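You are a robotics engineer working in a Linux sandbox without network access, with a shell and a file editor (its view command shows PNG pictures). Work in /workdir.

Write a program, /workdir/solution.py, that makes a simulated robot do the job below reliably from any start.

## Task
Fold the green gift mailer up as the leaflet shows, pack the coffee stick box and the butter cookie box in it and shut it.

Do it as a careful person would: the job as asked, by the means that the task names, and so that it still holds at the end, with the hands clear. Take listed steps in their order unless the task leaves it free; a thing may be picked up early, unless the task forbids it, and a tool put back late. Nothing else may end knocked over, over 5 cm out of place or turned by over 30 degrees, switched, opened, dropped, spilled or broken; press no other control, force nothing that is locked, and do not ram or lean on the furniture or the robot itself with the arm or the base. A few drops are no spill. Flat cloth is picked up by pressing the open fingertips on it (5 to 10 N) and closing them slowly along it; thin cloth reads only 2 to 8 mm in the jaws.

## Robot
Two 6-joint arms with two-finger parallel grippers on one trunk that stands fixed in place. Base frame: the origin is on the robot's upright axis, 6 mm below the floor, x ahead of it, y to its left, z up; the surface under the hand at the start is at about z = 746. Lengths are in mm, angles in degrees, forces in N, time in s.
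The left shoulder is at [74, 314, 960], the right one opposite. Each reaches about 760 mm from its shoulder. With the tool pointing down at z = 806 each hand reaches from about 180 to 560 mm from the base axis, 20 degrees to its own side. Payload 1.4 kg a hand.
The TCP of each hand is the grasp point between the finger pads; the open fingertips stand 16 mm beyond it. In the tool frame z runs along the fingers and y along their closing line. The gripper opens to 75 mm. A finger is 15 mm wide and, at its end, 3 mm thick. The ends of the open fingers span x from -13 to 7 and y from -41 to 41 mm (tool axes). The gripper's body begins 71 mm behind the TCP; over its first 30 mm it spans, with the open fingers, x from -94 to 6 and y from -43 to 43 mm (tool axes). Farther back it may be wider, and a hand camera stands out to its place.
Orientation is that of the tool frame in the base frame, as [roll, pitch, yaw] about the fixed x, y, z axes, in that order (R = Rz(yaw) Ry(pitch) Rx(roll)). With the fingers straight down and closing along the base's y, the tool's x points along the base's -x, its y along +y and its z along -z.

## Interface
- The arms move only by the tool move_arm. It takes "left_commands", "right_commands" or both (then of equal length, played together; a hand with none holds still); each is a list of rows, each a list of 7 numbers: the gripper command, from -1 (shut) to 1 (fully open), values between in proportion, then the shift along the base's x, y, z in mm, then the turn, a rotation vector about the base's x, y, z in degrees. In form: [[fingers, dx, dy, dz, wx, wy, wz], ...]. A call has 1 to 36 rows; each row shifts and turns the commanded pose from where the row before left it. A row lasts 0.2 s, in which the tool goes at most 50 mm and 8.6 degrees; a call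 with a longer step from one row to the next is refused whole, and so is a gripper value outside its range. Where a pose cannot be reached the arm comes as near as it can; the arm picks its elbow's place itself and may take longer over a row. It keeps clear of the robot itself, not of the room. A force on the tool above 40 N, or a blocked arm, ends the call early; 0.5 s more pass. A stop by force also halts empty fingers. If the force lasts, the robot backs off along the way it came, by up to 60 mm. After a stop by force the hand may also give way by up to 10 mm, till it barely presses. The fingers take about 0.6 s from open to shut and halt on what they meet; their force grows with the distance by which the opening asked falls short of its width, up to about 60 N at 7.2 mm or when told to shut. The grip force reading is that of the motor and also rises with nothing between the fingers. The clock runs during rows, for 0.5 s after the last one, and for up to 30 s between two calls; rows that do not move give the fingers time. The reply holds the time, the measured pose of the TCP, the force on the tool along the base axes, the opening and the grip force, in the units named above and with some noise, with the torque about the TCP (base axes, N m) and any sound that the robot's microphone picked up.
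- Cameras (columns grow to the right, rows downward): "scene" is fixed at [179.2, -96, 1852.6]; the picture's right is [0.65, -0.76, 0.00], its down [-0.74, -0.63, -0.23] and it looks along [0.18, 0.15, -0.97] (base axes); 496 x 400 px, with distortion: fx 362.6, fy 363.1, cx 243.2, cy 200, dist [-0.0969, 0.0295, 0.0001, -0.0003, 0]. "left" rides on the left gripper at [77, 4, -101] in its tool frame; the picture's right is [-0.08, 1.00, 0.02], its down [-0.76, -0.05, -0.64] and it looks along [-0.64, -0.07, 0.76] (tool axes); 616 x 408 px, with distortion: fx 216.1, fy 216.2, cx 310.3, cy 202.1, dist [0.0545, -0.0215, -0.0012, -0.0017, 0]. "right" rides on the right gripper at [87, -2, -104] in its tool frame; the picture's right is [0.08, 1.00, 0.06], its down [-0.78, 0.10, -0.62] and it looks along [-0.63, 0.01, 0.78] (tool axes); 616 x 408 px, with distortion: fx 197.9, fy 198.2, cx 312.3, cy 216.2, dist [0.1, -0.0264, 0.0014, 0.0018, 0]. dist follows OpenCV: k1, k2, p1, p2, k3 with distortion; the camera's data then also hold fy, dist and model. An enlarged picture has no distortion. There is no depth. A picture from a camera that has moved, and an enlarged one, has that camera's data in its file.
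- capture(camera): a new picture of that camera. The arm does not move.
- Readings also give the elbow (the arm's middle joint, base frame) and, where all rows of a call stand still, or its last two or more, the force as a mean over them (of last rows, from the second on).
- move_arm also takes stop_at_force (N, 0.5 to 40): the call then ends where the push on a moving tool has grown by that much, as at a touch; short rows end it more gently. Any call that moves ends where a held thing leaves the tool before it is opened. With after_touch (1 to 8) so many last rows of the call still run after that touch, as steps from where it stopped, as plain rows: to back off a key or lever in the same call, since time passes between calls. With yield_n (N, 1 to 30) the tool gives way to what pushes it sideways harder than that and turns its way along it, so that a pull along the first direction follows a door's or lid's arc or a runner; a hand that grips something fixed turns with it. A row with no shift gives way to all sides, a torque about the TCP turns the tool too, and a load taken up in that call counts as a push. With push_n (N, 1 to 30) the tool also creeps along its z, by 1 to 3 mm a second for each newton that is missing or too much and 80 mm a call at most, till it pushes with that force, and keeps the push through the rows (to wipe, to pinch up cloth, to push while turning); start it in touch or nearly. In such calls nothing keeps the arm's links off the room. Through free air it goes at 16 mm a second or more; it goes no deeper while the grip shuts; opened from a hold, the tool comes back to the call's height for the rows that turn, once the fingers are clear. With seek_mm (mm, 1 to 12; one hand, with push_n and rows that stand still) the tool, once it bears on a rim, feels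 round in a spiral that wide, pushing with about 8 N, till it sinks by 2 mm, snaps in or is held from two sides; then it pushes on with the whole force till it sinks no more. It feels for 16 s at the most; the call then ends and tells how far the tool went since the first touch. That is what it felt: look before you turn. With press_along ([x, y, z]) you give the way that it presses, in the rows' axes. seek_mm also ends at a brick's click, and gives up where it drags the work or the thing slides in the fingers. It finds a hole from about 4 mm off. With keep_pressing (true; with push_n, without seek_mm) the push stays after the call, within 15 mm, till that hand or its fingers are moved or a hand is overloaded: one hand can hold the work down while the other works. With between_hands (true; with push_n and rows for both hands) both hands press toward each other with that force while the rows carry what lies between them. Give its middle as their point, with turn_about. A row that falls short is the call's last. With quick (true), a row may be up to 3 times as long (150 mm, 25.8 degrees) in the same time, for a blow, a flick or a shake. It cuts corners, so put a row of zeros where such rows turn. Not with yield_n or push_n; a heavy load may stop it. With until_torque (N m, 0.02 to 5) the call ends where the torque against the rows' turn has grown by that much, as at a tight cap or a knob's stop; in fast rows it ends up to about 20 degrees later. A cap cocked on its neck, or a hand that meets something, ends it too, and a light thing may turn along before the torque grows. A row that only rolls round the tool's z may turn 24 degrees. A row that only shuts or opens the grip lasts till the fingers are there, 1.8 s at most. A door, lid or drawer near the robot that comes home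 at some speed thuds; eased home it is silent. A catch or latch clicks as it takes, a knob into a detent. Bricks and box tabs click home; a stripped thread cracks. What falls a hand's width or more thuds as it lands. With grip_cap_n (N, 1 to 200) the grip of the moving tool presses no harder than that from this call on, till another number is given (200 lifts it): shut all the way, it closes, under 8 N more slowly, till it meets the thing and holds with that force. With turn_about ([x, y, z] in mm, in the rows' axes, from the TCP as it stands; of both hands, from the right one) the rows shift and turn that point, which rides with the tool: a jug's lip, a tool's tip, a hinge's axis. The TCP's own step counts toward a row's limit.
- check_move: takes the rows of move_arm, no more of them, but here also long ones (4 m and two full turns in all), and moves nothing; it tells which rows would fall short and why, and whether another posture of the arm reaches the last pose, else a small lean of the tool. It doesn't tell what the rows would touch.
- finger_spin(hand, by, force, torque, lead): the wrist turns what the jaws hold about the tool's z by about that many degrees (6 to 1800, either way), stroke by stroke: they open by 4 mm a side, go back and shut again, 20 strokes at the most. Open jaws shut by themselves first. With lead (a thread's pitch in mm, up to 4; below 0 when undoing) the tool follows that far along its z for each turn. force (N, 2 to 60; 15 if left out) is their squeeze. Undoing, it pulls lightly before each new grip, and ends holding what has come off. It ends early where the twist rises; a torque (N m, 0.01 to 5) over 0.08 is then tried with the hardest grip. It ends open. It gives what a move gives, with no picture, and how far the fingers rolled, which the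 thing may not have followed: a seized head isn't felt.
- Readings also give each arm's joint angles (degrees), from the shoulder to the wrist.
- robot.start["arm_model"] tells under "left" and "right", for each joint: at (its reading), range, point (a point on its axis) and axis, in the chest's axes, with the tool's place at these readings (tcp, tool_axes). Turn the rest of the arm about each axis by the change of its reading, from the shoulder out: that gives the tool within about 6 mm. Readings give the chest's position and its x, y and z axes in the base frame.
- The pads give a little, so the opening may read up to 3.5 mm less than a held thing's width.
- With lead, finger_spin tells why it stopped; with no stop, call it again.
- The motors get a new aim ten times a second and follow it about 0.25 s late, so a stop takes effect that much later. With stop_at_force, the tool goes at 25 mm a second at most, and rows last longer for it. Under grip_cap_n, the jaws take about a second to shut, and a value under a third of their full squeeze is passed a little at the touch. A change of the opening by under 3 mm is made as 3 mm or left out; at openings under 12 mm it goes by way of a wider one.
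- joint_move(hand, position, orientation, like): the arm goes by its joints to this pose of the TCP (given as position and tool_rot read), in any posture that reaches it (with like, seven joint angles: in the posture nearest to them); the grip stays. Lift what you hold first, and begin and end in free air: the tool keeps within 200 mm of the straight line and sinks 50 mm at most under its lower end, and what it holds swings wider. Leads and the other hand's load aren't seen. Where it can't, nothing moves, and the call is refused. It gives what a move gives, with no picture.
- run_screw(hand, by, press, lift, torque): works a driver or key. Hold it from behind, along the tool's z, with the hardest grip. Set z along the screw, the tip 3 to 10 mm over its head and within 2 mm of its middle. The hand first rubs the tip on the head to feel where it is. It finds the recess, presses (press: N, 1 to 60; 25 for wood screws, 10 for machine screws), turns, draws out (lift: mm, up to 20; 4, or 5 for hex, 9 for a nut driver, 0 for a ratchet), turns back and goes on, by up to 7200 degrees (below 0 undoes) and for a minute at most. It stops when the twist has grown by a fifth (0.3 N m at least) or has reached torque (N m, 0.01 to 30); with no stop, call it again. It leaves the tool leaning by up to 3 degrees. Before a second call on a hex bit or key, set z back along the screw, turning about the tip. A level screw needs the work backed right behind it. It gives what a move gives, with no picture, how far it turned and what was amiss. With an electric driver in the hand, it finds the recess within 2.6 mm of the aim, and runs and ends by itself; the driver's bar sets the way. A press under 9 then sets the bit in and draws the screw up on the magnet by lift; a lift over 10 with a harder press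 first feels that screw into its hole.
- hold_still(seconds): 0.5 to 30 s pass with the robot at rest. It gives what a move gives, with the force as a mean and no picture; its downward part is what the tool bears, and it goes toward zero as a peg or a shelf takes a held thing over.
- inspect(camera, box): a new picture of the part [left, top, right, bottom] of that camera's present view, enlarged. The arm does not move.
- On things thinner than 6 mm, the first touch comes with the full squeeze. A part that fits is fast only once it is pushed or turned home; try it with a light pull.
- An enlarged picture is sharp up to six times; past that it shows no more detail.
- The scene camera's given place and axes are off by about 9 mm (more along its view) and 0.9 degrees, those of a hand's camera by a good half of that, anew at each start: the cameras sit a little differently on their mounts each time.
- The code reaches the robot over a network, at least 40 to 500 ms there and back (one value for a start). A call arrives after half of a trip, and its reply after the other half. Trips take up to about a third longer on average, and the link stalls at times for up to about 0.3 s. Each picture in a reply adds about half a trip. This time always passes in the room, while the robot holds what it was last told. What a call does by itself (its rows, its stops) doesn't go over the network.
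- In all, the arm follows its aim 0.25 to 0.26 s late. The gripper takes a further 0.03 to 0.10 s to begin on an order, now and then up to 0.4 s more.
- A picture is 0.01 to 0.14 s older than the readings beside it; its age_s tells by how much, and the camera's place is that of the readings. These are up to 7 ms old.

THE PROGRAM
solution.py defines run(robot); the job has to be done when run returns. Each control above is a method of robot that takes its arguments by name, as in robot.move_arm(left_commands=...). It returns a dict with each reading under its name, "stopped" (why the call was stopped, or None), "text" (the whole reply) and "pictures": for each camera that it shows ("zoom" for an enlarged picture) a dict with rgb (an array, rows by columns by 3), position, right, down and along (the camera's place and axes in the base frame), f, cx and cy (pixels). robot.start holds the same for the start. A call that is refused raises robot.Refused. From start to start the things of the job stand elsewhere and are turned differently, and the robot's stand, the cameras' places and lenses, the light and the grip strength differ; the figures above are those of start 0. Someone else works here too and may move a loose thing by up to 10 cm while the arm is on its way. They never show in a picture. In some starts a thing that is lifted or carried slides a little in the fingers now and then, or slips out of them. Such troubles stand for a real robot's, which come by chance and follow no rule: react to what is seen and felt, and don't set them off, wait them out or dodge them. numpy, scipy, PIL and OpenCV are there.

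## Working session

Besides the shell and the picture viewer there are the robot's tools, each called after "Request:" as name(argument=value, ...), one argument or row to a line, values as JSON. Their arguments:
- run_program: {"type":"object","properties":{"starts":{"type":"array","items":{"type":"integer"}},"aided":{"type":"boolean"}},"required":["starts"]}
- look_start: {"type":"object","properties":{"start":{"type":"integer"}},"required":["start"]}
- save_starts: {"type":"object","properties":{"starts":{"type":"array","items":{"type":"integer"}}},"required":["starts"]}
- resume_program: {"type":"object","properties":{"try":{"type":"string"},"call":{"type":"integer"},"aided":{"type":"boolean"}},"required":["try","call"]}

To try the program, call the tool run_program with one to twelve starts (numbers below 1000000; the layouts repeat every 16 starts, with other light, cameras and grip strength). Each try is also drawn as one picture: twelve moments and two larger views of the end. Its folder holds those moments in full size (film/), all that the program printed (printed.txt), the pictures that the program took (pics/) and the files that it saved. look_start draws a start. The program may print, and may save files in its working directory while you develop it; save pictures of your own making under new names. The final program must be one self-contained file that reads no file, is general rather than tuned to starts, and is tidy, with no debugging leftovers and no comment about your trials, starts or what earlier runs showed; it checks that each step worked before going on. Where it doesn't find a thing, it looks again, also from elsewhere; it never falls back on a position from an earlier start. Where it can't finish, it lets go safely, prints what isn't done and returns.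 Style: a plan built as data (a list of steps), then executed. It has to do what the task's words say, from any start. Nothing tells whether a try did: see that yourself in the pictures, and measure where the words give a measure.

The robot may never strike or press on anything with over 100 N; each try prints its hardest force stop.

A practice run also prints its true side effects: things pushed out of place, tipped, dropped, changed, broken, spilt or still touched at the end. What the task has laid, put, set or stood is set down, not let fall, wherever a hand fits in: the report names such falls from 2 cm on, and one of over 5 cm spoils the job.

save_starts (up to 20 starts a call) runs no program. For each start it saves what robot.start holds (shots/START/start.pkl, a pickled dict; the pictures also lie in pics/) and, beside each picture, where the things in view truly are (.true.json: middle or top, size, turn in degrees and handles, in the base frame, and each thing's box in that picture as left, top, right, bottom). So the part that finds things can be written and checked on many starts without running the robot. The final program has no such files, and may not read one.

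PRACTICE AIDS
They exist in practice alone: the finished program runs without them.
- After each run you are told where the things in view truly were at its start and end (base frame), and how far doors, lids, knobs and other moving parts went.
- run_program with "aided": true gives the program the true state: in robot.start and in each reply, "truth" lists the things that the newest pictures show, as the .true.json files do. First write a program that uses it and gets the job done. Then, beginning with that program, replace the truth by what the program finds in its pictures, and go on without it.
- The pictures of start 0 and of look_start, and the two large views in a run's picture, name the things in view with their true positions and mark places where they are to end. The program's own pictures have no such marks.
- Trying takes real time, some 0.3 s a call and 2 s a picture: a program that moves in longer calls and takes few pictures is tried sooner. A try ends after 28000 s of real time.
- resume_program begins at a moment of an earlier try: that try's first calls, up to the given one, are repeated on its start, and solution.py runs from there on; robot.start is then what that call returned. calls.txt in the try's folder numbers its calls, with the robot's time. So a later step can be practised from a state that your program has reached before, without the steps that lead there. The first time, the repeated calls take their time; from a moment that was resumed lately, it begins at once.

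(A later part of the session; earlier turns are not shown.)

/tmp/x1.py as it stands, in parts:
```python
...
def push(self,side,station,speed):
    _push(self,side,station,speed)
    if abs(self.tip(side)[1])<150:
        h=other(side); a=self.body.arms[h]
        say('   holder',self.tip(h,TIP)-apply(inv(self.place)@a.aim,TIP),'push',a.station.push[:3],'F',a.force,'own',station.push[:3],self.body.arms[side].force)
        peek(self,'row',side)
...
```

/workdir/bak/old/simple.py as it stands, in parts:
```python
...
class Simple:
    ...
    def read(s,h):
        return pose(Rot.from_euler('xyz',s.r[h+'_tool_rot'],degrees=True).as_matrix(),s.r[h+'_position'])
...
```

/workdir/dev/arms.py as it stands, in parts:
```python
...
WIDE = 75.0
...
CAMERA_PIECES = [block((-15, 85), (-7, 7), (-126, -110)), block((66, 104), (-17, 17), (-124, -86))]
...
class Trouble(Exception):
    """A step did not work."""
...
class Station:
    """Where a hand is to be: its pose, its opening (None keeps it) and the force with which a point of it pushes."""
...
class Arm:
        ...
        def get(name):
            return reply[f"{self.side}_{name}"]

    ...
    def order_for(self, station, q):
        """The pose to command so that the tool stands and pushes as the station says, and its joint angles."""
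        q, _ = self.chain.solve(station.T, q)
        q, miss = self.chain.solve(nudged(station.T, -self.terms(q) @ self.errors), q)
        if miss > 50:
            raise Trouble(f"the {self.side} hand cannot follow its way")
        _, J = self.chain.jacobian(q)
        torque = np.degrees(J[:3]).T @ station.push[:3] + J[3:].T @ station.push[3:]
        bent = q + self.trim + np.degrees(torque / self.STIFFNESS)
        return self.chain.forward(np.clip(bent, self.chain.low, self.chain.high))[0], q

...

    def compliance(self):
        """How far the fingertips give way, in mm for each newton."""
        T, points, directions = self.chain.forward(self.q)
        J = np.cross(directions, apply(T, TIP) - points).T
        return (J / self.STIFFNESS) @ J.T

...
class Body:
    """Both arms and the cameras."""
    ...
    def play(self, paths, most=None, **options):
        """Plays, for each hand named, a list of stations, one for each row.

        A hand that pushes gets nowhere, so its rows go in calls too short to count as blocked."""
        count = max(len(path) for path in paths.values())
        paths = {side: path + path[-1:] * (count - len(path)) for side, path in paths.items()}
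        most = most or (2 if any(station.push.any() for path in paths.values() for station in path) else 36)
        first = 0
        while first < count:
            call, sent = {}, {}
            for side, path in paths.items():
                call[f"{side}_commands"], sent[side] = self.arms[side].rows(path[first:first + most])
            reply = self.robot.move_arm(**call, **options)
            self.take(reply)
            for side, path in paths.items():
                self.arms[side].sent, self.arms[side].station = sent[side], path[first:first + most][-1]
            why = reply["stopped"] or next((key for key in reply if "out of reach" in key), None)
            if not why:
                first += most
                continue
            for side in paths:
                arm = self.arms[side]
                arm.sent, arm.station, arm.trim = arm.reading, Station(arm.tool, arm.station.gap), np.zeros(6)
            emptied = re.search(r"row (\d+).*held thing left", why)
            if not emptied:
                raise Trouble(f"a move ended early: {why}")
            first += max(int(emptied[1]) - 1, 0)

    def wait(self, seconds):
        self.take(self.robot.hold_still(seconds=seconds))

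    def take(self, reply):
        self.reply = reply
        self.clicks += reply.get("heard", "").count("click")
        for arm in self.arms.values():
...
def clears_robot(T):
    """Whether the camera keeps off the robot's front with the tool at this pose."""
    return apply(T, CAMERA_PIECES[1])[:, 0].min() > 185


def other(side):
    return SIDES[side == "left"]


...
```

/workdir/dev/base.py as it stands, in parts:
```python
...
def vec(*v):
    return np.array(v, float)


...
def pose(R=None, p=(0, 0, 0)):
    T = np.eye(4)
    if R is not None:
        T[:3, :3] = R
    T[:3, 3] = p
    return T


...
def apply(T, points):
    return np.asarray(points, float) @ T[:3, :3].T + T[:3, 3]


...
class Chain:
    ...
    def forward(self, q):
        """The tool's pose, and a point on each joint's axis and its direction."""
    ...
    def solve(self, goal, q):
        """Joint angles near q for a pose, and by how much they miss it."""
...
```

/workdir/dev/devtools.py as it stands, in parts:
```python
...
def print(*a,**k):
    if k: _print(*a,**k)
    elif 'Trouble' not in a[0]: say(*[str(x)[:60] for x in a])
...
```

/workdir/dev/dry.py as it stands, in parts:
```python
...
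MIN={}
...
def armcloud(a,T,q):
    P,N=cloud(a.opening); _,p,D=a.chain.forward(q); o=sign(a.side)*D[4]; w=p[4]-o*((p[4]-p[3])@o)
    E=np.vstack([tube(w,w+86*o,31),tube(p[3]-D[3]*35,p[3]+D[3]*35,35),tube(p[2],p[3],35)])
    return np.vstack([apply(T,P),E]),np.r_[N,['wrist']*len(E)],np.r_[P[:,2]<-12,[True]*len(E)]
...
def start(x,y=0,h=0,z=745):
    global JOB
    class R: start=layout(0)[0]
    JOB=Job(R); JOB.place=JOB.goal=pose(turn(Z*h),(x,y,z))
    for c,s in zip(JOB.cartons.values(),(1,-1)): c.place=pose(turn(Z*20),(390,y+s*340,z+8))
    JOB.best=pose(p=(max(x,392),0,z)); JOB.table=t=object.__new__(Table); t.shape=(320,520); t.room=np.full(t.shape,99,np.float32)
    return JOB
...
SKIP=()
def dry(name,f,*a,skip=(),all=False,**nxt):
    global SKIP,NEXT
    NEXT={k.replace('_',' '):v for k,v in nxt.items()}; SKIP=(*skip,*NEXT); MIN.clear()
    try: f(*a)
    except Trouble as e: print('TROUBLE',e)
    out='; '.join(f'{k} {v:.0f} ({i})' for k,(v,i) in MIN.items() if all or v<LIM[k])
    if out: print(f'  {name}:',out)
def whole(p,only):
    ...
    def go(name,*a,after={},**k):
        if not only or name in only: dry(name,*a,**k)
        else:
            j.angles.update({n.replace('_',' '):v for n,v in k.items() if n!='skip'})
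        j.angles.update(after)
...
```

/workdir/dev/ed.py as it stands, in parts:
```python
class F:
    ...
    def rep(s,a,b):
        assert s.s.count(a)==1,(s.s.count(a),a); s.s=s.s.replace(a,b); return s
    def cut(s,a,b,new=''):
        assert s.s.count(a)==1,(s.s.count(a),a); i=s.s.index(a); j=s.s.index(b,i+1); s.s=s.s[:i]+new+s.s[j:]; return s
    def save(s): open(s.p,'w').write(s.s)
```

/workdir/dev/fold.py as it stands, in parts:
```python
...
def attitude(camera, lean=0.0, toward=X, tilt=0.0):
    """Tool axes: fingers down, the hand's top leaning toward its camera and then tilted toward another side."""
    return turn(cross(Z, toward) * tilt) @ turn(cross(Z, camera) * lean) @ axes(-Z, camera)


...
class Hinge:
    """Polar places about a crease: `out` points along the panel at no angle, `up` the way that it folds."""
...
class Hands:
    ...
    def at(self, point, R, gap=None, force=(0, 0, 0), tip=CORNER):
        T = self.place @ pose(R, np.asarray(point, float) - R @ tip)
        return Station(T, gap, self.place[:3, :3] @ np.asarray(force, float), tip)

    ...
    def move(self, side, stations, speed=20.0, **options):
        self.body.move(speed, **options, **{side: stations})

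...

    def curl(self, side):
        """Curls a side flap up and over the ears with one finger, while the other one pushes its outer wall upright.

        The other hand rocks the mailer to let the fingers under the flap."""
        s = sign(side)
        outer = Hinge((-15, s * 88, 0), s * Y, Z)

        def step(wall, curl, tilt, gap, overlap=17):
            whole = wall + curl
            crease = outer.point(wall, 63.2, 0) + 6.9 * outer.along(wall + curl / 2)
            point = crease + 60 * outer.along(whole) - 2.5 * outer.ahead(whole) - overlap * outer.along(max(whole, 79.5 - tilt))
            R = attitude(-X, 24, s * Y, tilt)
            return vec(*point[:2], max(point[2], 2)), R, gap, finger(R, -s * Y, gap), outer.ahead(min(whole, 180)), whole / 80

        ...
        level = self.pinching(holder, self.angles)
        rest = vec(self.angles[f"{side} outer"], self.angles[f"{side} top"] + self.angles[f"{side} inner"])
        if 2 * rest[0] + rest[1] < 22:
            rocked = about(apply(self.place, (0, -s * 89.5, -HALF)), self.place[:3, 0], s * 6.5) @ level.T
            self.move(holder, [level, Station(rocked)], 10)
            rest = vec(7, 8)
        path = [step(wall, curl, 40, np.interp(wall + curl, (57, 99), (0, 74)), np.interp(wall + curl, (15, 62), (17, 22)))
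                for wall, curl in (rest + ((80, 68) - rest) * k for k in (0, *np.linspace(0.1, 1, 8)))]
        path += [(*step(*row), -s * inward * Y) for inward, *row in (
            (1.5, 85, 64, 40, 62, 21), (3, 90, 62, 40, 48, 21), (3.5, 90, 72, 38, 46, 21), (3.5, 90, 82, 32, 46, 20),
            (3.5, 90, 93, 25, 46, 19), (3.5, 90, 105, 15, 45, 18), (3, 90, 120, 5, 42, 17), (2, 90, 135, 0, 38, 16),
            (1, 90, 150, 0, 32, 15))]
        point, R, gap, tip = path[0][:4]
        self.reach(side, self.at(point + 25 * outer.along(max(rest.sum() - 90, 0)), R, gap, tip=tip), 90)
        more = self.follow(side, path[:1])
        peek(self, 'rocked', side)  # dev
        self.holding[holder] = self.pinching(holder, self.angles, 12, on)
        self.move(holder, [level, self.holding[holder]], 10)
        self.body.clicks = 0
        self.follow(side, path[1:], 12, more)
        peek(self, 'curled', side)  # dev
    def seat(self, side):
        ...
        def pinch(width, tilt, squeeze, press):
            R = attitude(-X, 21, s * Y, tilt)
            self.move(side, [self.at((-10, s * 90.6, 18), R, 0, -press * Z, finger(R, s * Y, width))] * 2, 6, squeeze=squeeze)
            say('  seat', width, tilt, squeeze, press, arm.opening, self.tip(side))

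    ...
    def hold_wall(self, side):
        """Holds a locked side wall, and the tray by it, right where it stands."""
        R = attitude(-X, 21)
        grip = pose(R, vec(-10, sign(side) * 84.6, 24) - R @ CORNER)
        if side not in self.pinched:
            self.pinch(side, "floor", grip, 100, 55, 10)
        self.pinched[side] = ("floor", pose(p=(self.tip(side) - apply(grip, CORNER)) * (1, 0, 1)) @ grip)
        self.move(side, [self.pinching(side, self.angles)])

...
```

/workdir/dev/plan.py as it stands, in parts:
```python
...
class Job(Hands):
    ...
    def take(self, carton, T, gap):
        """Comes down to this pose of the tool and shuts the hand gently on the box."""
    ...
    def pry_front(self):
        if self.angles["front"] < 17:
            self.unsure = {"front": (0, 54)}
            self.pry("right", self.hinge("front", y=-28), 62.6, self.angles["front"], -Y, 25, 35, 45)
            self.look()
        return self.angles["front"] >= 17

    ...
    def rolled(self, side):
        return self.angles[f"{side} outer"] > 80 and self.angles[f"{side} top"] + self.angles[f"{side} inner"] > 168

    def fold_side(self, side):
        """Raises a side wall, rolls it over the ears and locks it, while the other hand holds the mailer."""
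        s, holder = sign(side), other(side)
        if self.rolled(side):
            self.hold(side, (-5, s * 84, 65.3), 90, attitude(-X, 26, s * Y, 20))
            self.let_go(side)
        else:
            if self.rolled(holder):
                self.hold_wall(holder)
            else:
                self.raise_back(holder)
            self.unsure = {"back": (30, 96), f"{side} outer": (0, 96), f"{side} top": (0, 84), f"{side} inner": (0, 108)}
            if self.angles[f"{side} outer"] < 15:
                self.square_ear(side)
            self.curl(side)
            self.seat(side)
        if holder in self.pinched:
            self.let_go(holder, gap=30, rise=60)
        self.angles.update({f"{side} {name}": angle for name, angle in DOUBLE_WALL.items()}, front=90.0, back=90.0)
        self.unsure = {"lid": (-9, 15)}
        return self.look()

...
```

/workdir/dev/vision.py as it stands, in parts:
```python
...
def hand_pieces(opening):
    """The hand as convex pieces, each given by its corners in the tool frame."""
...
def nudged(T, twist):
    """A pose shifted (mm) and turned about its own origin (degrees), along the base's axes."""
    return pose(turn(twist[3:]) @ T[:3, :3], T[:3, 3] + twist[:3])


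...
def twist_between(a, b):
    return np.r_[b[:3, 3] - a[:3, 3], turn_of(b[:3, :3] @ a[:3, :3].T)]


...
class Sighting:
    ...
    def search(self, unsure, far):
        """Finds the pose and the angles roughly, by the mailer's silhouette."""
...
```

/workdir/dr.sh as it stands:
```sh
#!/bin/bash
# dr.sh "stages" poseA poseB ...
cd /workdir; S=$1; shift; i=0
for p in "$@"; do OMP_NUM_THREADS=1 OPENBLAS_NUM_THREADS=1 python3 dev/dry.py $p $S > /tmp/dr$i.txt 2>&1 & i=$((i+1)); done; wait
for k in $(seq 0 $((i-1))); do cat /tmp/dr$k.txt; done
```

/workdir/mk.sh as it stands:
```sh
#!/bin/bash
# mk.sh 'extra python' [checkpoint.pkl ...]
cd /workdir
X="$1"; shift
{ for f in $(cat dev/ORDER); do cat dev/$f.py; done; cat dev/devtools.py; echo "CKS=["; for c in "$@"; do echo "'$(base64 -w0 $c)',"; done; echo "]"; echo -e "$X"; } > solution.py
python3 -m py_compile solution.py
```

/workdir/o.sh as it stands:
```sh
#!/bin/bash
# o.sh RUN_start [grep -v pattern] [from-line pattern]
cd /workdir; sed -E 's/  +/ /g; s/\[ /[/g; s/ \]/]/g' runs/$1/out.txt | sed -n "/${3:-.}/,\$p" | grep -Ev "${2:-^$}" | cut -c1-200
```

```bash
cd /workdir && ./o.sh 053_start52 'fol' 'goal' | grep -v "^\[[0-9]*\] \(sight\|cal\)" | tail -42 | cut -c1-190; grep -n "def work_place" -A22 dev/calib.py dev/vision.py | cut -d- -f3- ; grep -h "goal" runs/05[23]*/out.txt | cut -c1-100
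```

```text
[97] blank scene 0.9 [351.9 42.2 744.] -0.58
[97] off [35.6 33.2 6.6]
[116] blank scene 0.9 [381.9 66.4 744.] 4.48
[116] off [5.3 8.9 1.5]
[117] STEP 9 calibrate the left arm try 1 time 143.0 real 135
[150] misfits [1.9 1.8 3. 2.6 4.8 2.5 2.2 2.2 2.2 1.9 1.3]
[153] blank scene 0.9 [381.9 66.2 744.] 4.5
[154] STEP 10 calibrate the right arm try 1 time 191.1 real 175
[187] misfits [2.9 1.4 2.2 3.2 3.9 5.5 4.7 1.1 2.5 3.9]
[190] blank scene 0.87 [382.1 66.1 744.] 4.5
[191] STEP 11 lift the edge of the left back ear try 1 time 241.3 real 217
[202] PRY 49.3 0 (13, 17) 12.2 2.1
[209] LOOK 0.91 moved [-0.3 -1.4 0.2] err [0.4 -0.4 0. 0.1] Lbe 27/22
[210] STEP 12 lift the edge of the right back ear try 1 time 262.9 real 241
[220] PRY 49.3 0 (13, 17) 13.9 2.8
[227] LOOK 0.9 moved [-1.5 4.1 -0.5] err [0.4 -0.2 0. 0.] Rbe 27/23
[228] STEP 13 lift the edge of the front wall try 1 time 282.7 real 262
[236] PRY 62.6 0 (13, 17) 4.0 -5.5
[243] LOOK 0.91 moved [-0.6 -1.1 0.1] err [0.7 -0.9 0. 0.1] front 10/7
[244] STEP 13 lift the edge of the front wall try 2 time 303.0 real 283
[251] NOTE None {'right hand out of reach, approached as far as the arm can': "row 2 (row 2: the arm would meet the robot's body; short by 11.0 mm and 2.0 degrees)"}
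[251] TROUBLE a move ended early: right hand out of reach, approached as far as the arm can
[254] PEEK trouble moved [-0.5 0.9 0. 0.] tilt 0 front=6 Lbe=22 Rbe=23
[256] NOTE None {'right hand out of reach, approached as far as the arm can': "row 2 (row 2: the arm would meet the robot's body; short by 9.0 mm and 0.0 degrees)"}
[256] TROUBLE a move ended early: right hand out of reach, approached as far as the arm can
[259] PEEK trouble moved [-0.5 0.9 0. 0.] tilt 0 front=6 Lbe=22 Rbe=23
[260] STEP 13 lift the edge of the front wall try 3 time 316.2 real 299
[261] NOTE None {'right hand out of reach, approached as far as the arm can': "row 1 (row 1: the arm would meet the robot's body; short by 16.0 mm and 4.0 degrees)"}
[261] TROUBLE a move ended early: right hand out of reach, approached as far as the arm can
[264] PEEK trouble moved [-0.5 0.9 0. 0.] tilt 0 front=6 Lbe=22 Rbe=23
[266] NOTE None {'right hand out of reach, approached as far as the arm can': "row 2 (row 2: the arm would meet the robot's body; short by 13.0 mm and 0.0 degrees)"}
[266] TROUBLE a move ended early: right hand out of reach, approached as far as the arm can
[269] PEEK trouble moved [-0.5 0.9 0. 0.] tilt 0 front=6 Lbe=22 Rbe=23
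[270] STEP 13 lift the edge of the front wall try 4 time 320.7 real 308
[271] NOTE None {'right hand out of reach, approached as far as the arm can': "row 1 (row 1: the arm would meet the robot's body; short by 15.0 mm and 3.0 degrees)"}
[271] TROUBLE a move ended early: right hand out of reach, approached as far as the arm can
[274] PEEK trouble moved [-0.5 0.9 0. 0.] tilt 0 front=6 Lbe=22 Rbe=23
[276] NOTE None {'right hand out of reach, approached as far as the arm can': "row 2 (row 2: the arm would meet the robot's body; short by 7.0 mm and 0.0 degrees)"}
[276] TROUBLE a move ended early: right hand out of reach, approached as far as the arm can
[279] PEEK trouble moved [-0.5 0.9 0. 0.] tilt 0 front=6 Lbe=22 Rbe=23
[279] STOPPED
[279] END real 316
dev/calib.py:320:    def work_place(self, wanted):
        """The pose of the blank, as square and as near to the wanted place as the room round it allows."""
        def worth(tried):
            x, y, yaw = off = vec(*(tried[:3, 3] - wanted)[:2], heading(tried))
            beyond_reach = max(x + 0.64 * abs(y) - 70, x + abs(y) - 65, -32 - x, 4.4 * abs(yaw) - 58 - x, 0)
            return -self.crowding(tried) - np.sum((off / (14, 22, 4)) ** 2) / 2 - beyond_reach

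        rough = (slid(pose(p=wanted), *off) for off in block(range(-32, 65, 8), range(-90, 91, 15), range(-9, 10, 3)))
        return climb(worth, max(rough, key=worth), (4, 2))[0]

    def way(self, place, goal):
        """Poses, some 15 mm apart, on the clearest of a few curves from one pose of the blank to another."""
        twist = twist_between(place, goal)
        shares = np.linspace(0, 1, 2 + int((np.linalg.norm(twist[:3]) + 2.3 * abs(twist[5])) / 15))
        ways = [[slid(nudged(place, twist * k), 4 * k * (1 - k) * x, 0, 4 * k * (1 - k) * yaw) for k in shares]
                for x in (0, -15, 15, -30) for yaw in (0, -8, 8)]
        return min(ways, key=lambda way: round(max(self.crowding(T) for T in way) / 6))

    def apart_from(self, way, angles, things):
        """A map of the distance from the mailer on its way, from where the hands will work on it and from some things."""
        swept = [apply(T, PANELS[name].outline) for place in way for name, T in frames(place, angles).items()]
        return self.distances(1 - self.drawn(swept + [apply(way[-1], block((-70, 40), (-270, 270), (0,)))] + things))
[88] goal [392.   0.] 0.0 drift [ 6.2 -1.4] crowding 0.0
[94] goal [366.  75.] 6.0 drift [23.9  2.8] crowding 0.23
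[82] goal [380.  17.] -3.0 drift [-12.2  -1.7] crowding 1.58
[91] goal [398.   0.] 0.0 drift [  1.8 -18.4] crowding 0.0
[76] goal [380.   0.] 0.0 drift [-31.5   6.2] crowding 0.0
[91] goal [412.   0.] 0.8 drift [ 7.9 -1.6] crowding 1.98
[85] goal [400.   0.] 0.0 drift [22.5  4.5] crowding 0.0
[88] goal [360.   5.] 0.0 drift [-5.  3.] crowding 0.0
[79] goal [412.   8.] 0.8 drift [-13.6  11.4] crowding 1.12
[85] goal [392.   0.] 0.0 drift [-5.8 17.3] crowding 0.0
[91] goal [392.   0.] 0.0 drift [14.2 14.5] crowding 0.0
[91] goal [364.  73.] 6.0 drift [23.3  2.3] crowding 0.0
[82] goal [376. -11.] 3.0 drift [-12.1  -1.9] crowding 2.18
[91] goal [398.   0.] 0.0 drift [  1.8 -18.5] crowding 0.0
[76] goal [380.   0.] 0.0 drift [-31.6   6.4] crowding 0.0
[91] goal [412.   0.] 0.8 drift [ 8.4 -1.4] crowding 2.21
[88] goal [412.   0.] 0.8 drift [5.6 4.3] crowding 2.5
[82] goal [376.   0.] 0.0 drift [ 2.  -2.2] crowding 0.0
[100] goal [378.  15.] 3.0 drift [-29.7 -14.4] crowding 0.0
[85] goal [440.   4.] 0.8 drift [-10.9  10.9] crowding 5.85
[88] goal [432.  11.] 6.0 drift [2.3 6.9] crowding 6.27
[91] goal [392.   0.] 0.0 drift [-3.1 -9.3] crowding 0.0
```

```bash
cd /workdir && cat > solution.py <<'E'
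def run(robot):
    def show(t,r): print(t,r['left_position'],r['right_position'],r['stopped'],{k:v for k,v in r.items() if 'reach' in k})
    show('s',robot.start)
    r=robot.move_arm(right_commands=[[1,0,35,-14,0,0,0]]*10); show('in',r)
    r=robot.move_arm(right_commands=[[1,-20,0,0,0,0,0]]*8+[[1,0,0,10,0,0,0]]*2,left_commands=[[1,0,-10,0,0,0,0]]*10); show('body',r)
    r=robot.move_arm(right_commands=[[1,20,0,0,0,0,0]]*2,left_commands=[[1,0,0,0,0,0,0]]*2); show('back40',r)
    r=robot.move_arm(right_commands=[[1,40,0,5,0,0,0]]*12+[[1,-40,0,0,0,0,0]]*3,left_commands=[[1,0,-5,0,0,0,0]]*15); show('far',r)
    r=robot.move_arm(right_commands=[[1,-20,0,0,0,0,0]]*2,left_commands=[[1,0,0,0,0,0,0]]*2); show('back40',r)
    raise SystemExit
E
cat > /tmp/h3.py <<'E'
__name__='x'
exec(open('/workdir/dev/dry.py').read())
for p in ((358,64,4.5),(360,0,0),(352,0,0),(358,-50,-4)):
  for r in (0,1):
    j=start(*p); j.retries=r; print(p,r,end=' '); MIN.clear(); NEXT={'front':20}; SKIP=('front',); j.pry_front(); print(MIN['base'])
E
python3 /tmp/h3.py
```

```text
(358, 64, 4.5) 0 (np.float64(7.701946474109661), 'r:pry/pry_front')
(358, 64, 4.5) 1 (np.float64(-1.120285288665059), 'r:pry/pry_front')
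(360, 0, 0) 0 (np.float64(5.20880519718591), 'r:pry/pry_front')
(360, 0, 0) 1 (np.float64(-5.685181017936031), 'r:pry/pry_front')
(352, 0, 0) 0 (np.float64(-1.9460536007565565), 'r:pry/pry_front')
(352, 0, 0) 1 (np.float64(-12.586691295366109), 'r:pry/pry_front')
(358, -50, -4) 0 (np.float64(-2.0593475791636706), 'r:pry/pry_front')
(358, -50, -4) 1 (np.float64(-13.367475481253848), 'r:pry/pry_front')
```

Request:
run_program(
  starts=[15],
  aided=true,
)

```text
start 15: the program ran to its end; ended at 7 s after 5 calls; force stops 0; side effects: none; picture: runs/055_start15/film.png
truly, at the start (base frame, mm): green gift mailer middle [372.0, 36.0, 750.0], turned -97.0 degrees; coffee stick box middle [484.0, 309.0, 758.0], turned -63.0 degrees; green gift mailer inside top [376.0, 35.0, 752.0], turned -97.0 degrees; butter cookie box middle [377.0, -385.0, 758.0], turned -45.0 degrees; green gift mailer right wall top middle [353.0, -118.0, 750.0], turned to 0.0 degrees (shut 90.0, open 0.0); green gift mailer right outer wall middle [357.0, -83.0, 750.0], turned to -0.0 degrees (shut 90.0, open 0.0); green gift mailer right front ear middle [275.0, -62.0, 750.0], turned to -0.0 degrees (shut 90.0, open 0.0); green gift mailer right inner wall middle [349.0, -152.0, 750.0], turned to 0.0 degrees (shut 90.0, open 0.0); green gift mailer right back ear middle [442.0, -83.0, 750.0], turned to 0.0 degrees (shut 90.0, open 0.0); green gift mailer front wall middle [287.0, 46.0, 750.0], turned to 0.0 degrees (shut 90.0, open 0.0); green gift mailer back wall middle [457.0, 25.0, 750.0], turned to -0.0 degrees (shut 90.0, open 0.0); green gift mailer right lid wing middle [528.0, -84.0, 750.0], turned to 0.0 degrees (shut 90.0, open 0.0); green gift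 mailer left front ear middle [302.0, 154.0, 750.0], turned to -0.0 degrees (shut 90.0, open 0.0); green gift mailer lid middle [540.0, 15.0, 750.0], turned to -0.0 degrees (shut 90.0, open 0.0); green gift mailer left outer wall middle [386.0, 155.0, 750.0], turned to -0.0 degrees (shut 90.0, open 0.0); green gift mailer left inner wall middle [395.0, 223.0, 750.0], turned to 0.0 degrees (shut 90.0, open 0.0)
truly, at the end (base frame, mm): green gift mailer middle [372.0, 36.0, 750.0], turned -97.0 degrees; coffee stick box middle [484.0, 309.0, 758.0], turned -63.0 degrees; green gift mailer inside top [376.0, 35.0, 752.0], turned -97.0 degrees; butter cookie box middle [377.0, -385.0, 758.0], turned -45.0 degrees; green gift mailer left front ear middle [302.0, 154.0, 750.0], turned to -0.0 degrees (shut 90.0, open 0.0); green gift mailer front wall middle [287.0, 46.0, 750.0], turned to 0.0 degrees (shut 90.0, open 0.0); green gift mailer left outer wall middle [386.0, 155.0, 750.0], turned to -0.0 degrees (shut 90.0, open 0.0); green gift mailer left wall top middle [391.0, 189.0, 750.0], turned to 0.0 degrees (shut 90.0, open 0.0); green gift mailer left inner wall middle [395.0, 223.0, 750.0], turned to 0.0 degrees (shut 90.0, open 0.0); green gift mailer right front ear middle [275.0, -62.0, 750.0], turned to -0.0 degrees (shut 90.0, open 0.0); green gift mailer left back ear middle [469.0, 133.0, 750.0], turned to 0.0 degrees (shut 90.0, open 0.0); green gift mailer back wall middle [457.0, 25.0, 750.0], turned to -0.0 degrees (shut 90.0, open 0.0); green gift mailer right outer wall middle [357.0, -83.0, 750.0], turned to -0.0 degrees (shut 90.0, open 0.0); green gift mailer right wall top middle [353.0, -118.0, 750.0], turned to 0.0 degrees (shut 90.0, open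 0.0); green gift mailer right back ear middle [442.0, -83.0, 750.0], turned to 0.0 degrees (shut 90.0, open 0.0); green gift mailer right inner wall middle [349.0, -152.0, 750.0], turned to 0.0 degrees (shut 90.0, open 0.0)
truly, parts that move: green gift mailer right wall top turns from 90 (shut) to 0 (open) degrees: 0 at the start, 0 to 0 on the way, 0 at the end; green gift mailer right outer wall turns from 90 (shut) to 0 (open) degrees: -0 at the start, -0 to -0 on the way, -0 at the end; green gift mailer right front ear turns from 90 (shut) to 0 (open) degrees: -0 at the start, -0 to -0 on the way, -0 at the end; green gift mailer right inner wall turns from 90 (shut) to 0 (open) degrees: 0 at the start, 0 to 0 on the way, 0 at the end; green gift mailer right back ear turns from 90 (shut) to 0 (open) degrees: 0 at the start, 0 to 0 on the way, 0 at the end; green gift mailer front wall turns from 90 (shut) to 0 (open) degrees: 0 at the start, 0 to 0 on the way, 0 at the end; green gift mailer back wall turns from 90 (shut) to 0 (open) degrees: -0 at the start, -0 to -0 on the way, -0 at the end; green gift mailer right lid wing turns from 90 (shut) to 0 (open) degrees: 0 at the start, 0 to 0 on the way, 0 at the end
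s [260.0, 469.2, 959.7] [315.2, -105.0, 960.0] None {}
in [260.0, 469.3, 959.7] [313.3, 117.6, 876.4] None {'right hand out of reach, approached as far as the arm can': 'row 7 (row 7: joint 4 at its end (1 is at the shoulder); short by 24.0 mm and 0.0 degrees)'}
body [259.6, 390.5, 959.6] [171.3, 116.9, 867.5] None {'right hand out of reach, approached as far as the arm can': "row 8 (row 8: the arm would meet the robot's body; short by 17.0 mm and 0.0 degrees)"}
back40 [259.6, 390.6, 959.6] [211.7, 117.6, 872.5] None {}
far [259.4, 375.5, 959.6] [306.5, 116.3, 885.5] None {'right hand out of reach, approached as far as the arm can': 'row 3 (row 3: joint 4 at its end (1 is at the shoulder); short by 28.0 mm and 0.0 degrees)'}
back40 [259.3, 374.8, 959.5] [265.0, 115.4, 876.7] None {}
```

```bash
cd /workdir && sed -n 280,319p dev/calib.py; cat > /tmp/h3.py <<'E'
__name__='x'
exec(open('/workdir/dev/dry.py').read())
_fp=Body.play
def pl(self,paths,most=None,**o):
    for st in paths.get('right',[]):
        _fp(self,{'right':[st]}); a=self.arms['right']
        if st.push.any():
            C,N,_=armcloud(a,a.sent,a.chain.solve(a.sent,a.q)[0]); m=np.maximum(C[:,0]-170,C[:,2]-860); print(round(m.min()),N[m.argmin()],C[m.argmin()],twist_between(st.T,a.sent))
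Body.play=pl
j=start(358,0,0); j.retries=1; NEXT={'front':20}; SKIP=('front',); j.pry_front()
E
python3 /tmp/h3.py
```

```text
        blank = self.drawn([apply(place, panel.outline) for panel in PANELS.values()])
        ring = cv2.dilate(blank, disc(9)) > cv2.dilate(blank, disc(5))
        bare, rough = np.zeros(self.shape), np.zeros(self.shape)
        for view in views:
            colours, valid = view.from_above(view.smooth, place[2, 3] - HALF, LOW, HIGH, self.CELL)
            colours = cv2.GaussianBlur(np.log(colours + 8), (0, 0), 1)
            slope = np.hypot(*np.gradient(colours, axis=(0, 1))).mean(2)
            plain = cv2.morphologyEx((valid & (slope < 0.02)).astype(np.uint8), cv2.MORPH_OPEN, disc(3))
            count, labels = cv2.connectedComponents(plain, connectivity=4)
            bright = colours.mean(2) > np.log(view.white + 8).mean() - 0.22
            beside = np.bincount(labels[ring & bright], minlength=count) > 0.06 * ring.sum()
            bare += beside[labels] & (labels > 0)
            rough += valid & (slope >= 0.02)
        loose = blank | self.drawn([carton.corners(carton.place, 6) for carton in cartons])
        free = ((bare > 0) & (2 * bare >= rough)).astype(np.uint8) | loose
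        free |= cv2.morphologyEx(free, cv2.MORPH_CLOSE, disc(8)) & cv2.dilate(loose, disc(12))
        self.room = self.distances(free)

    def distances(self, free):
        return self.CELL * (cv2.distanceTransform(free, cv2.DIST_L2, 5) - cv2.distanceTransform(1 - free, cv2.DIST_L2, 5))

    def cells(self, points):
        return (points - LOW)[..., 1::-1] / self.CELL

    def drawn(self, outlines):
        mask = np.zeros(self.shape, np.uint8)
        for outline in outlines:
            fill(mask, self.cells(outline))
        return mask

    def lack(self, points, wanted, room=None):
        """By how much the worst of these points has less room round it than wanted."""
        return max(0.0, wanted - float(sample(self.room if room is None else room, self.cells(points)[None]).min()))

    def crowding(self, place):
        """How badly the flat blank would overhang the table's edge or meet other things."""
        far = np.vstack([PANELS[name].outline for name in ("tuck", "left wing", "right wing")] + [block((55,), (-225, 225), (0,))])
        return (2 * self.lack(apply(place, far), 6) + 2 * self.lack(apply(place, PANELS["floor"].outline), 6)
                + 0.1 * self.lack(apply(place, block((-125,), (-30,), (0,))), 0))

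27 fing [196.8  15.9 842.1] [-14.3 -16.1 -12.4  -3.4   3.2  -0.3]
16 fing [185.7 -84.2 786.9] [-28.8 -32.5 -22.9  -6.7   6.2  -0.6]
4 fing [174.1 -97.3 782.5] [-43.3 -49.  -31.7 -10.1   9.3  -0.9]
-7 fing [ 162.6 -110.3  779.5] [-57.9 -65.6 -38.7 -13.5  12.2  -1.3]
1 fing [ 171.2 -111.1  778.8] [-61.5 -66.5 -39.  -13.6  13.2  -1.5]
1 fing [ 171.2 -111.1  778.8] [-61.5 -66.5 -39.  -13.6  13.2  -1.5]
4 fing [ 174.5 -107.9  786.9] [-64.4 -64.3 -37.3 -13.4  14.   -1.9]
27 fing [197.5 -83.1 725. ] [-48.3 -53.1 -37.  -11.9   9.8  -1.3]
50 fing [219.6 -72.2 728.6] [-29.9 -42.4 -40.1 -10.3   5.   -0.1]
73 fing [242.8 -62.9 727.7] [-11.2 -32.8 -46.7  -8.4   0.    1.5]
95 fing [265.  -55.5 722.8] [  5.8 -24.7 -56.7  -6.1  -5.    3.4]
90 fing [260.3 -48.1 740.1] [  4.8 -17.9 -42.5  -4.5  -3.7   2.5]
85 fing [255.3 -41.1 757.9] [  3.5 -11.4 -28.   -2.9  -2.5   1.6]
80 fing [250.2 -34.4 776. ] [  1.9  -5.2 -13.3  -1.4  -1.2   0.8]
```

```bash
cd /workdir && cat dev/ed.py; grep -n "def hand_pieces" -A14 dev/*.py | cut -d- -f3-; grep -n "clears_robot" dev/*.py
```

```text
class F:
    def __init__(s,n): s.p=f'/workdir/dev/{n}.py'; s.s=open(s.p).read()
    def rep(s,a,b):
        assert s.s.count(a)==1,(s.s.count(a),a); s.s=s.s.replace(a,b); return s
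    def cut(s,a,b,new=''):
        assert s.s.count(a)==1,(s.s.count(a),a); i=s.s.index(a); j=s.s.index(b,i+1); s.s=s.s[:i]+new+s.s[j:]; return s
    def save(s): open(s.p,'w').write(s.s)
dev/vision.py:88:def hand_pieces(opening):
    """The hand as convex pieces, each given by its corners in the tool frame."""
    pieces = [block((-93, 7), (-40, 40), (-86, -62)), block((-72, -15), (-29, 29), (-180, -86))]
    for s in (1, -1):
        def level(z, x, thickness):
            return block((x, 7), (s * opening / 2, s * (opening / 2 + thickness)), (z,))

        pieces.append(np.vstack([level(16, -5.5, 2.4), level(-10, -28, 7)]))
        pieces.append(np.vstack([level(-10, -28, 7), level(-45, -65, 20), level(-52, -65, 23)]))
        pieces.append(np.vstack([level(-45, -65, 20), level(-53, -92, 23), level(-66, -92, 23)]))
    return pieces


# ---------------------------------------------------------------- seeing

dev/arms.py:284:def clears_robot(T):
dev/plan.py:131:            return all(self.body.arms[carton.side].reaches(P, 6) for P in approach(T)) and clears_robot(T)
```

```bash
cd /workdir && cat > /tmp/e1.py <<'E'
exec(open('/workdir/dev/ed.py').read())
f=F('arms')
f.cut('''        first = 0
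        while first < count:''','''    def wait(self''','''        first = 0
        while first < count:
            first += self.call({side: path[first:first + most] for side, path in paths.items()}, options)

    def call(self, paths, options):
        """Makes one call and tells how many of its rows are done. A stop drops what both hands were told."""
        rows = {side: self.arms[side].rows(path) for side, path in paths.items()}
        reply = self.robot.move_arm(**{f"{side}_commands": rows[side] for side in paths}, **options)
        self.take(reply)
        why = reply["stopped"] or next((f"{key}: {text}" for key, text in reply.items() if "out of reach" in key), "")
        ended, short = re.search(r"row (\\d+)", why), re.search(r"(\\w+) hand.*short by ([\\d.]+)", why)
        for side, path in paths.items():
            done = int(ended[1]) if ended else len(path)
            self.arms[side].advance(rows[side][:done], path[:done][-1], float(short[2]) if short and short[1] == side else 0)
        if reply["stopped"]:
            idle = {side: [arm.station] for side, arm in self.arms.items() if side not in paths}
            for arm in self.arms.values():
                arm.sent, arm.station = arm.reading, Station(arm.tool, arm.station.gap)
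            if "held thing left" in why:
                if idle:
                    self.move(**idle)
                return done - 1
        if why:
            raise Trouble(f"a move ended early: {why}")
        return done

''')
f.cut('''        bent = q + self.trim''','''    def compliance''','''        for share in (1, 0.9, 0.8, 0.7):
            bent = q + self.trim + share * np.degrees(torque / self.STIFFNESS)
            order = self.chain.forward(np.clip(bent, self.chain.low, self.chain.high))[0]
            if clears_robot(order, 4):
                break
        return order, q

    def rows(self, path):
        """The rows of a call that goes through these stations."""
        rows, sent, q = [], self.sent, self.q
        for station in path:
            order, q = self.order_for(station, q)
            step = twist_between(sent, order)
            step /= max(1, np.linalg.norm(step[:3]) / 49, np.linalg.norm(step[3:]) / 8.4)
            sent = nudged(sent, step)
            rows.append([float(np.clip(2 * station.gap / WIDE - 1, -1, 1)), *step.tolist()])
        return rows

    def advance(self, rows, station, short):
        """Notes that these rows were played, the last one short by so much."""
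        steps = np.array(rows)[:, 1:]
        steps[-1] *= max(0, 1 - short / max(np.linalg.norm(steps[-1, :3]), 1))
        for step in steps:
            self.sent = nudged(self.sent, step)
        self.station = station

''')
f.cut('''def clears_robot''','''def other(''','''def clears_robot(T, margin):
    """Whether the hand keeps off the robot's front with the tool at this pose."""
    points = apply(T, np.vstack(hand_pieces(WIDE) + CAMERA_PIECES))
    return np.maximum(points[:, 0] - 170, points[:, 2] - 860).min() > margin


''')
f.save()
F('plan').rep('clears_robot(T)','clears_robot(T, 15)').save()
f=F('fold')
f.rep("outer = Hinge((-15, s * 88, 0)","outer = Hinge((-18, s * 88, 0)")
f.rep("R = attitude(-X, 24, s * Y, tilt)","R = attitude(-X, np.interp(whole, (60, 148), (24, 33)), s * Y, tilt)")
f.cut("        path += [(*step(*row), -s * inward","        point, R, gap, tip = path[0]",'''        path += [(*step(*row), -s * 1.5 * Y) for row in (
            (85, 64, 40, 62, 21), (90, 62, 40, 48, 21), (90, 72, 38, 46, 21), (90, 82, 32, 46, 20), (90, 93, 25, 46, 19),
            (90, 105, 15, 45, 18), (90, 120, 5, 42, 17), (90, 135, 0, 38, 16), (90, 150, 0, 32, 15))]
''')
f.rep("R = attitude(-X, 21, s * Y, tilt)","R = attitude(-X, 29, s * Y, tilt)").rep("self.at((-10, s * 90.6, 18)","self.at((-12, s * 90.6, 18)")
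f.rep("R = attitude(-X, 21)\n        grip = pose(R, vec(-10,","R = attitude(-X, 29)\n        grip = pose(R, vec(-12,")
f.save()
E
python3 /tmp/e1.py; sed -i "s/dry(name,\*a,\*\*k)$/dry(name,*a,all='all' in only,**k)/" dev/dry.py; ./dr.sh "side tray all" 352,0,0 392,0,0;  ./dr.sh "front side tray" 352,-40,-4 445,20,4
```

```text
(352, 0, 0)
  side: joint 12 (l:aside/fake_look j3); elbow 81 (l:aside/fake_look); far 180 (r:bend/raise_back); base -4 (l:pinch/seat); table 11 (l:bend/raise_back cam); card 0 (l:follow/curl fing-left front ear); own 16 (r:reach/pinch fing-right back ear); hands inf (l:aside/fake_look); cmd inf (l:aside/fake_look)
  side: joint 17 (r:follow/curl j2); elbow 124 (l:aside/fake_look); far 267 (r:reach/curl); base -4 (r:pinch/seat); hands 8 (r:pinch/seat); cmd 9 (r:follow/curl); table 27 (r:follow/curl fing); card 0 (l:hold_wall/fold_side fing-left front ear); own 13 (r:reach/square_ear fing-right back ear)
  tray: joint 45 (r:hold_wall/place_tray j2); elbow 114 (l:aside/fake_look); far 277 (l:aside/fake_look); base 23 (r:hold_wall/place_tray); hands inf (r:hold_wall/place_tray); cmd inf (r:hold_wall/place_tray); table 44 (r:place_tray fing); card 0 (r:place_tray fing-front)
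(392, 0, 0)
  side: joint 12 (l:aside/fake_look j3); elbow 81 (l:aside/fake_look); far 180 (r:bend/raise_back); base 21 (l:pinch/seat); table 11 (l:bend/raise_back cam); card 0 (l:follow/curl fing-left front ear); own 16 (r:reach/pinch fing-right back ear); hands inf (l:aside/fake_look); cmd inf (l:aside/fake_look)
  side: joint 26 (r:follow/curl j2); elbow 114 (r:reach/square_ear); far 267 (r:follow/curl); base 21 (r:pinch/seat); hands 12 (r:follow/curl); cmd 23 (r:follow/curl); table 27 (r:reach/curl fing); card 0 (l:hold_wall/fold_side fing-left front ear); own 13 (r:reach/square_ear fing-right back ear)
  tray: joint 46 (r:aside/fake_look j3); elbow 114 (l:aside/fake_look); far 277 (l:aside/fake_look); base 34 (r:let_go/place_tray); hands inf (r:let_go/place_tray); cmd inf (r:let_go/place_tray); table 44 (r:let_go/place_tray fing); card 12 (r:let_go/place_tray fing-right wing)
(352, -40, -4)
  front: base -4 (r:reach/fold_over)
  side: base 2 (r:aside/fake_look); card 0 (l:follow/curl fing-left front ear)
  side: base -11 (r:pinch/seat); hands 8 (r:pinch/seat); card 0 (l:hold_wall/fold_side fing-left front ear)
  tray: card 0 (r:place_tray fing-front)
(445, 20, 4)
  front: joint 1 (r:pry/pry_front j3)
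  side: card 0 (l:follow/curl fing-left front ear)
  side: card 0 (l:hold_wall/fold_side fing-left front ear)
```

```bash
cd /workdir && cat > /tmp/e1.py <<'E'
exec(open('/workdir/dev/ed.py').read())
f=F('fold')
f.rep("R = attitude(-X, 29, s * Y, tilt)","R = attitude(-X, 23, s * Y, tilt)")
f.rep("R = attitude(-X, 29)\n","R = attitude(-X, 23)\n")
f.rep("(60, 148), (24, 33))","(60, 148), (24, lean))").rep("def curl(self, side):","def curl(self, side, lean):")
f.rep("The other hand rocks the mailer to let the fingers under the flap.","The other hand rocks the mailer to let the fingers under the flap. The lean keeps the hand off the lid's wing.")
f.save()
F('plan').rep("self.curl(side)","self.curl(side, 25 if self.rolled(holder) else 33)").save()
E
python3 /tmp/e1.py; ./dr.sh "side tray all" 352,0,0 392,0,0 | cut -c1-330; ls runs/053_start75/ck_5* runs/053_start66/ck_[45]* runs/053_start70/ck_[56]*; grep -h "left side wall try" runs/053_start*/out.txt | cut -c1-60 | head -0; for r in runs/053_start*; do echo $r $(grep "left side wall try" $r/out.txt | cut -d' ' -f1); done
```

```text
(352, 0, 0)
  side: joint 12 (l:aside/fake_look j3); elbow 81 (l:aside/fake_look); far 180 (r:bend/raise_back); base 7 (l:follow/curl); table 11 (l:bend/raise_back cam); card 0 (l:follow/curl fing-left front ear); own 16 (r:reach/pinch fing-right back ear); hands inf (l:aside/fake_look); cmd inf (l:aside/fake_look)
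  side: joint 21 (r:reach/square_ear j2); elbow 120 (l:aside/fake_look); far 267 (r:reach/curl); base 10 (l:follow/curl); hands 5 (r:follow/curl); cmd 15 (r:follow/curl); table 27 (r:follow/curl fing); card 0 (l:hold_wall/fold_side fing-left front ear); own 13 (r:reach/square_ear fing-right back ear)
  tray: joint 46 (r:aside/fake_look j3); elbow 113 (r:aside/fake_look); far 273 (r:hold_wall/place_tray); base 31 (r:hold_wall/place_tray); hands inf (r:hold_wall/place_tray); cmd inf (r:hold_wall/place_tray); table 46 (r:place_tray fing); card 0 (r:place_tray fing-front)
(392, 0, 0)
  side: joint 12 (l:aside/fake_look j3); elbow 81 (l:aside/fake_look); far 180 (r:bend/raise_back); base 38 (l:pinch/seat); table 11 (l:bend/raise_back cam); card 0 (l:follow/curl fing-left front ear); own 16 (r:reach/pinch fing-right back ear); hands inf (l:aside/fake_look); cmd inf (l:aside/fake_look)
  side: joint 29 (r:square_ear/fold_side j2); elbow 113 (l:aside/fake_look); far 267 (r:follow/curl); base 38 (r:pinch/seat); hands 12 (r:follow/curl); cmd 21 (l:follow/curl); table 27 (r:reach/curl fing); card 0 (l:hold_wall/fold_side fing-left front ear); own 13 (r:reach/square_ear fing-right back ear)
  tray: joint 46 (r:aside/fake_look j3); elbow 113 (r:aside/fake_look); far 273 (r:let_go/place_tray); base 48 (r:let_go/place_tray); hands inf (r:let_go/place_tray); cmd inf (r:let_go/place_tray); table 46 (r:let_go/place_tray fing); card 1 (r:let_go/place_tray fing-right wing)
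runs/053_start66/ck_418.pkl
runs/053_start66/ck_441.pkl
runs/053_start66/ck_476.pkl
runs/053_start66/ck_514.pkl
runs/053_start66/ck_515.pkl
runs/053_start66/ck_53.pkl
runs/053_start66/ck_535.pkl
runs/053_start70/ck_516.pkl
runs/053_start70/ck_52.pkl
runs/053_start70/ck_615.pkl
runs/053_start70/ck_660.pkl
runs/053_start75/ck_515.pkl
runs/053_start75/ck_516.pkl
runs/053_start75/ck_521.pkl
runs/053_start75/ck_59.pkl
runs/053_start52
runs/053_start53 [589] [686]
runs/053_start56 [542] [633]
runs/053_start58 [500] [592]
runs/053_start61 [482]
runs/053_start64 [514] [610] [645]
runs/053_start66 [535]
runs/053_start70 [516] [615] [660] [720]
runs/053_start71 [504]
runs/053_start75 [521] [619]
runs/053_start81 [516] [606] [642]
```

```bash
cd /workdir && ./mk.sh 'MAX_TROUBLE=1; STOP_AT="straighten the tray"' runs/053_start75/ck_521.pkl
```

```text
(no output)
```

Request:
resume_program(
  try="053_start75",
  call=521,
  aided=true,
)

```text
start 75: the program ran to its end; ended at 781 s after 126 calls; force stops 1, the hardest at 50 N; side effects: gift mailer right back ear is still touched; picture: runs/056_start75/film.png
truly, at the start (base frame, mm): green gift mailer middle [467.0, 121.0, 732.0], turned -53.0 degrees; coffee stick box middle [461.0, 444.0, 740.0], turned 5.0 degrees; green gift mailer inside top [470.0, 123.0, 734.0], turned -53.0 degrees; butter cookie box middle [624.0, -179.0, 740.0], turned 99.0 degrees; green gift mailer left inner wall middle [354.0, 272.0, 732.0], turned to 0.0 degrees (shut 90.0, open 0.0); green gift mailer left wall top middle [374.0, 245.0, 732.0], turned to 0.0 degrees (shut 90.0, open 0.0); green gift mailer left back ear middle [469.0, 258.0, 732.0], turned to 0.0 degrees (shut 90.0, open 0.0); green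 gift mailer left outer wall middle [395.0, 217.0, 732.0], turned to -0.0 degrees (shut 90.0, open 0.0); green gift mailer left lid wing middle [543.0, 302.0, 732.0], turned to 0.0 degrees (shut 90.0, open 0.0); green gift mailer left front ear middle [335.0, 157.0, 732.0], turned to -0.0 degrees (shut 90.0, open 0.0); green gift mailer back wall middle [536.0, 172.0, 732.0], turned to -0.0 degrees (shut 90.0, open 0.0); green gift mailer lid middle [603.0, 222.0, 732.0], turned to -0.0 degrees (shut 90.0, open 0.0); green gift mailer front wall middle [399.0, 70.0, 732.0], turned to 0.0 degrees (shut 90.0, open 0.0); green gift mailer tuck flap middle [667.0, 270.0, 732.0], turned to -0.0 degrees (shut 90.0, open 0.0); green station plug middle [585.0, 536.0, 736.0], turned 158.0 degrees; green gift mailer right back ear middle [600.0, 84.0, 732.0], turned to 0.0 degrees (shut 90.0, open 0.0)
truly, at the end (base frame, mm): green gift mailer middle [430.0, 19.0, 734.0], turned -79.0 degrees; coffee stick box middle [461.0, 444.0, 740.0], turned 5.0 degrees; green gift mailer inside top [434.0, 19.0, 736.0], turned -79.0 degrees; butter cookie box middle [575.0, -296.0, 740.0], turned 97.0 degrees; green gift mailer right back ear middle [478.0, -66.0, 766.0], turned to 73.2 degrees (shut 90.0, open 0.0); green gift mailer left front ear middle [384.0, 97.0, 764.0], turned to 89.5 degrees (shut 90.0, open 0.0); green gift mailer left inner wall middle [414.0, 98.0, 768.0], turned to 100.1 degrees (shut 90.0, open 0.0); green gift mailer left outer wall middle [413.0, 105.0, 767.0], turned to 89.7 degrees (shut 90.0, open 0.0); green gift mailer left wall top middle [412.0, 102.0, 799.0], turned to 79.1 degrees (shut 90.0, open 0.0); green gift mailer right outer wall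 middle [452.0, -99.0, 734.0], turned to 0.7 degrees (shut 90.0, open 0.0); green gift mailer right front ear middle [415.0, -70.0, 763.0], turned to 91.1 degrees (shut 90.0, open 0.0); green gift mailer right wall top middle [458.0, -134.0, 734.0], turned to -0.1 degrees (shut 90.0, open 0.0); green gift mailer front wall middle [376.0, 9.0, 764.0], turned to 91.1 degrees (shut 90.0, open 0.0); green gift mailer right lid wing middle [506.0, -70.0, 851.0], turned to 0.2 degrees (shut 90.0, open 0.0); green gift mailer back wall middle [484.0, 28.0, 768.0], turned to 86.6 degrees (shut 90.0, open 0.0); green gift mailer right inner wall middle [464.0, -167.0, 734.0], turned to 0.1 degrees (shut 90.0, open 0.0)
truly, parts that move: green gift mailer left inner wall turns from 90 (shut) to 0 (open) degrees: 0 at the start, 0 to 110.4 on the way, 100.1 at the end; green gift mailer left wall top turns from 90 (shut) to 0 (open) degrees: 0 at the start, -0.1 to 84.5 on the way, 79.1 at the end; green gift mailer left back ear turns from 90 (shut) to 0 (open) degrees: 0 at the start, 0 to 93.1 on the way, 89.5 at the end; green gift mailer left outer wall turns from 90 (shut) to 0 (open) degrees: -0 at the start, -0 to 90.4 on the way, 89.7 at the end; green gift mailer left lid wing turns from 90 (shut) to 0 (open) degrees: 0 at the start, -1.5 to 14.7 on the way, -1.1 at the end; green gift mailer left front ear turns from 90 (shut) to 0 (open) degrees: -0 at the start, -0 to 90.1 on the way, 89.5 at the end; green gift mailer back wall turns from 90 (shut) to 0 (open) degrees: -0 at the start, -0 to 88.5 on the way, 86.6 at the end; green gift mailer lid turns from 90 (shut) to 0 (open) degrees: -0 at the start, -1.5 to -0 on the way, -1.5 at the end
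```

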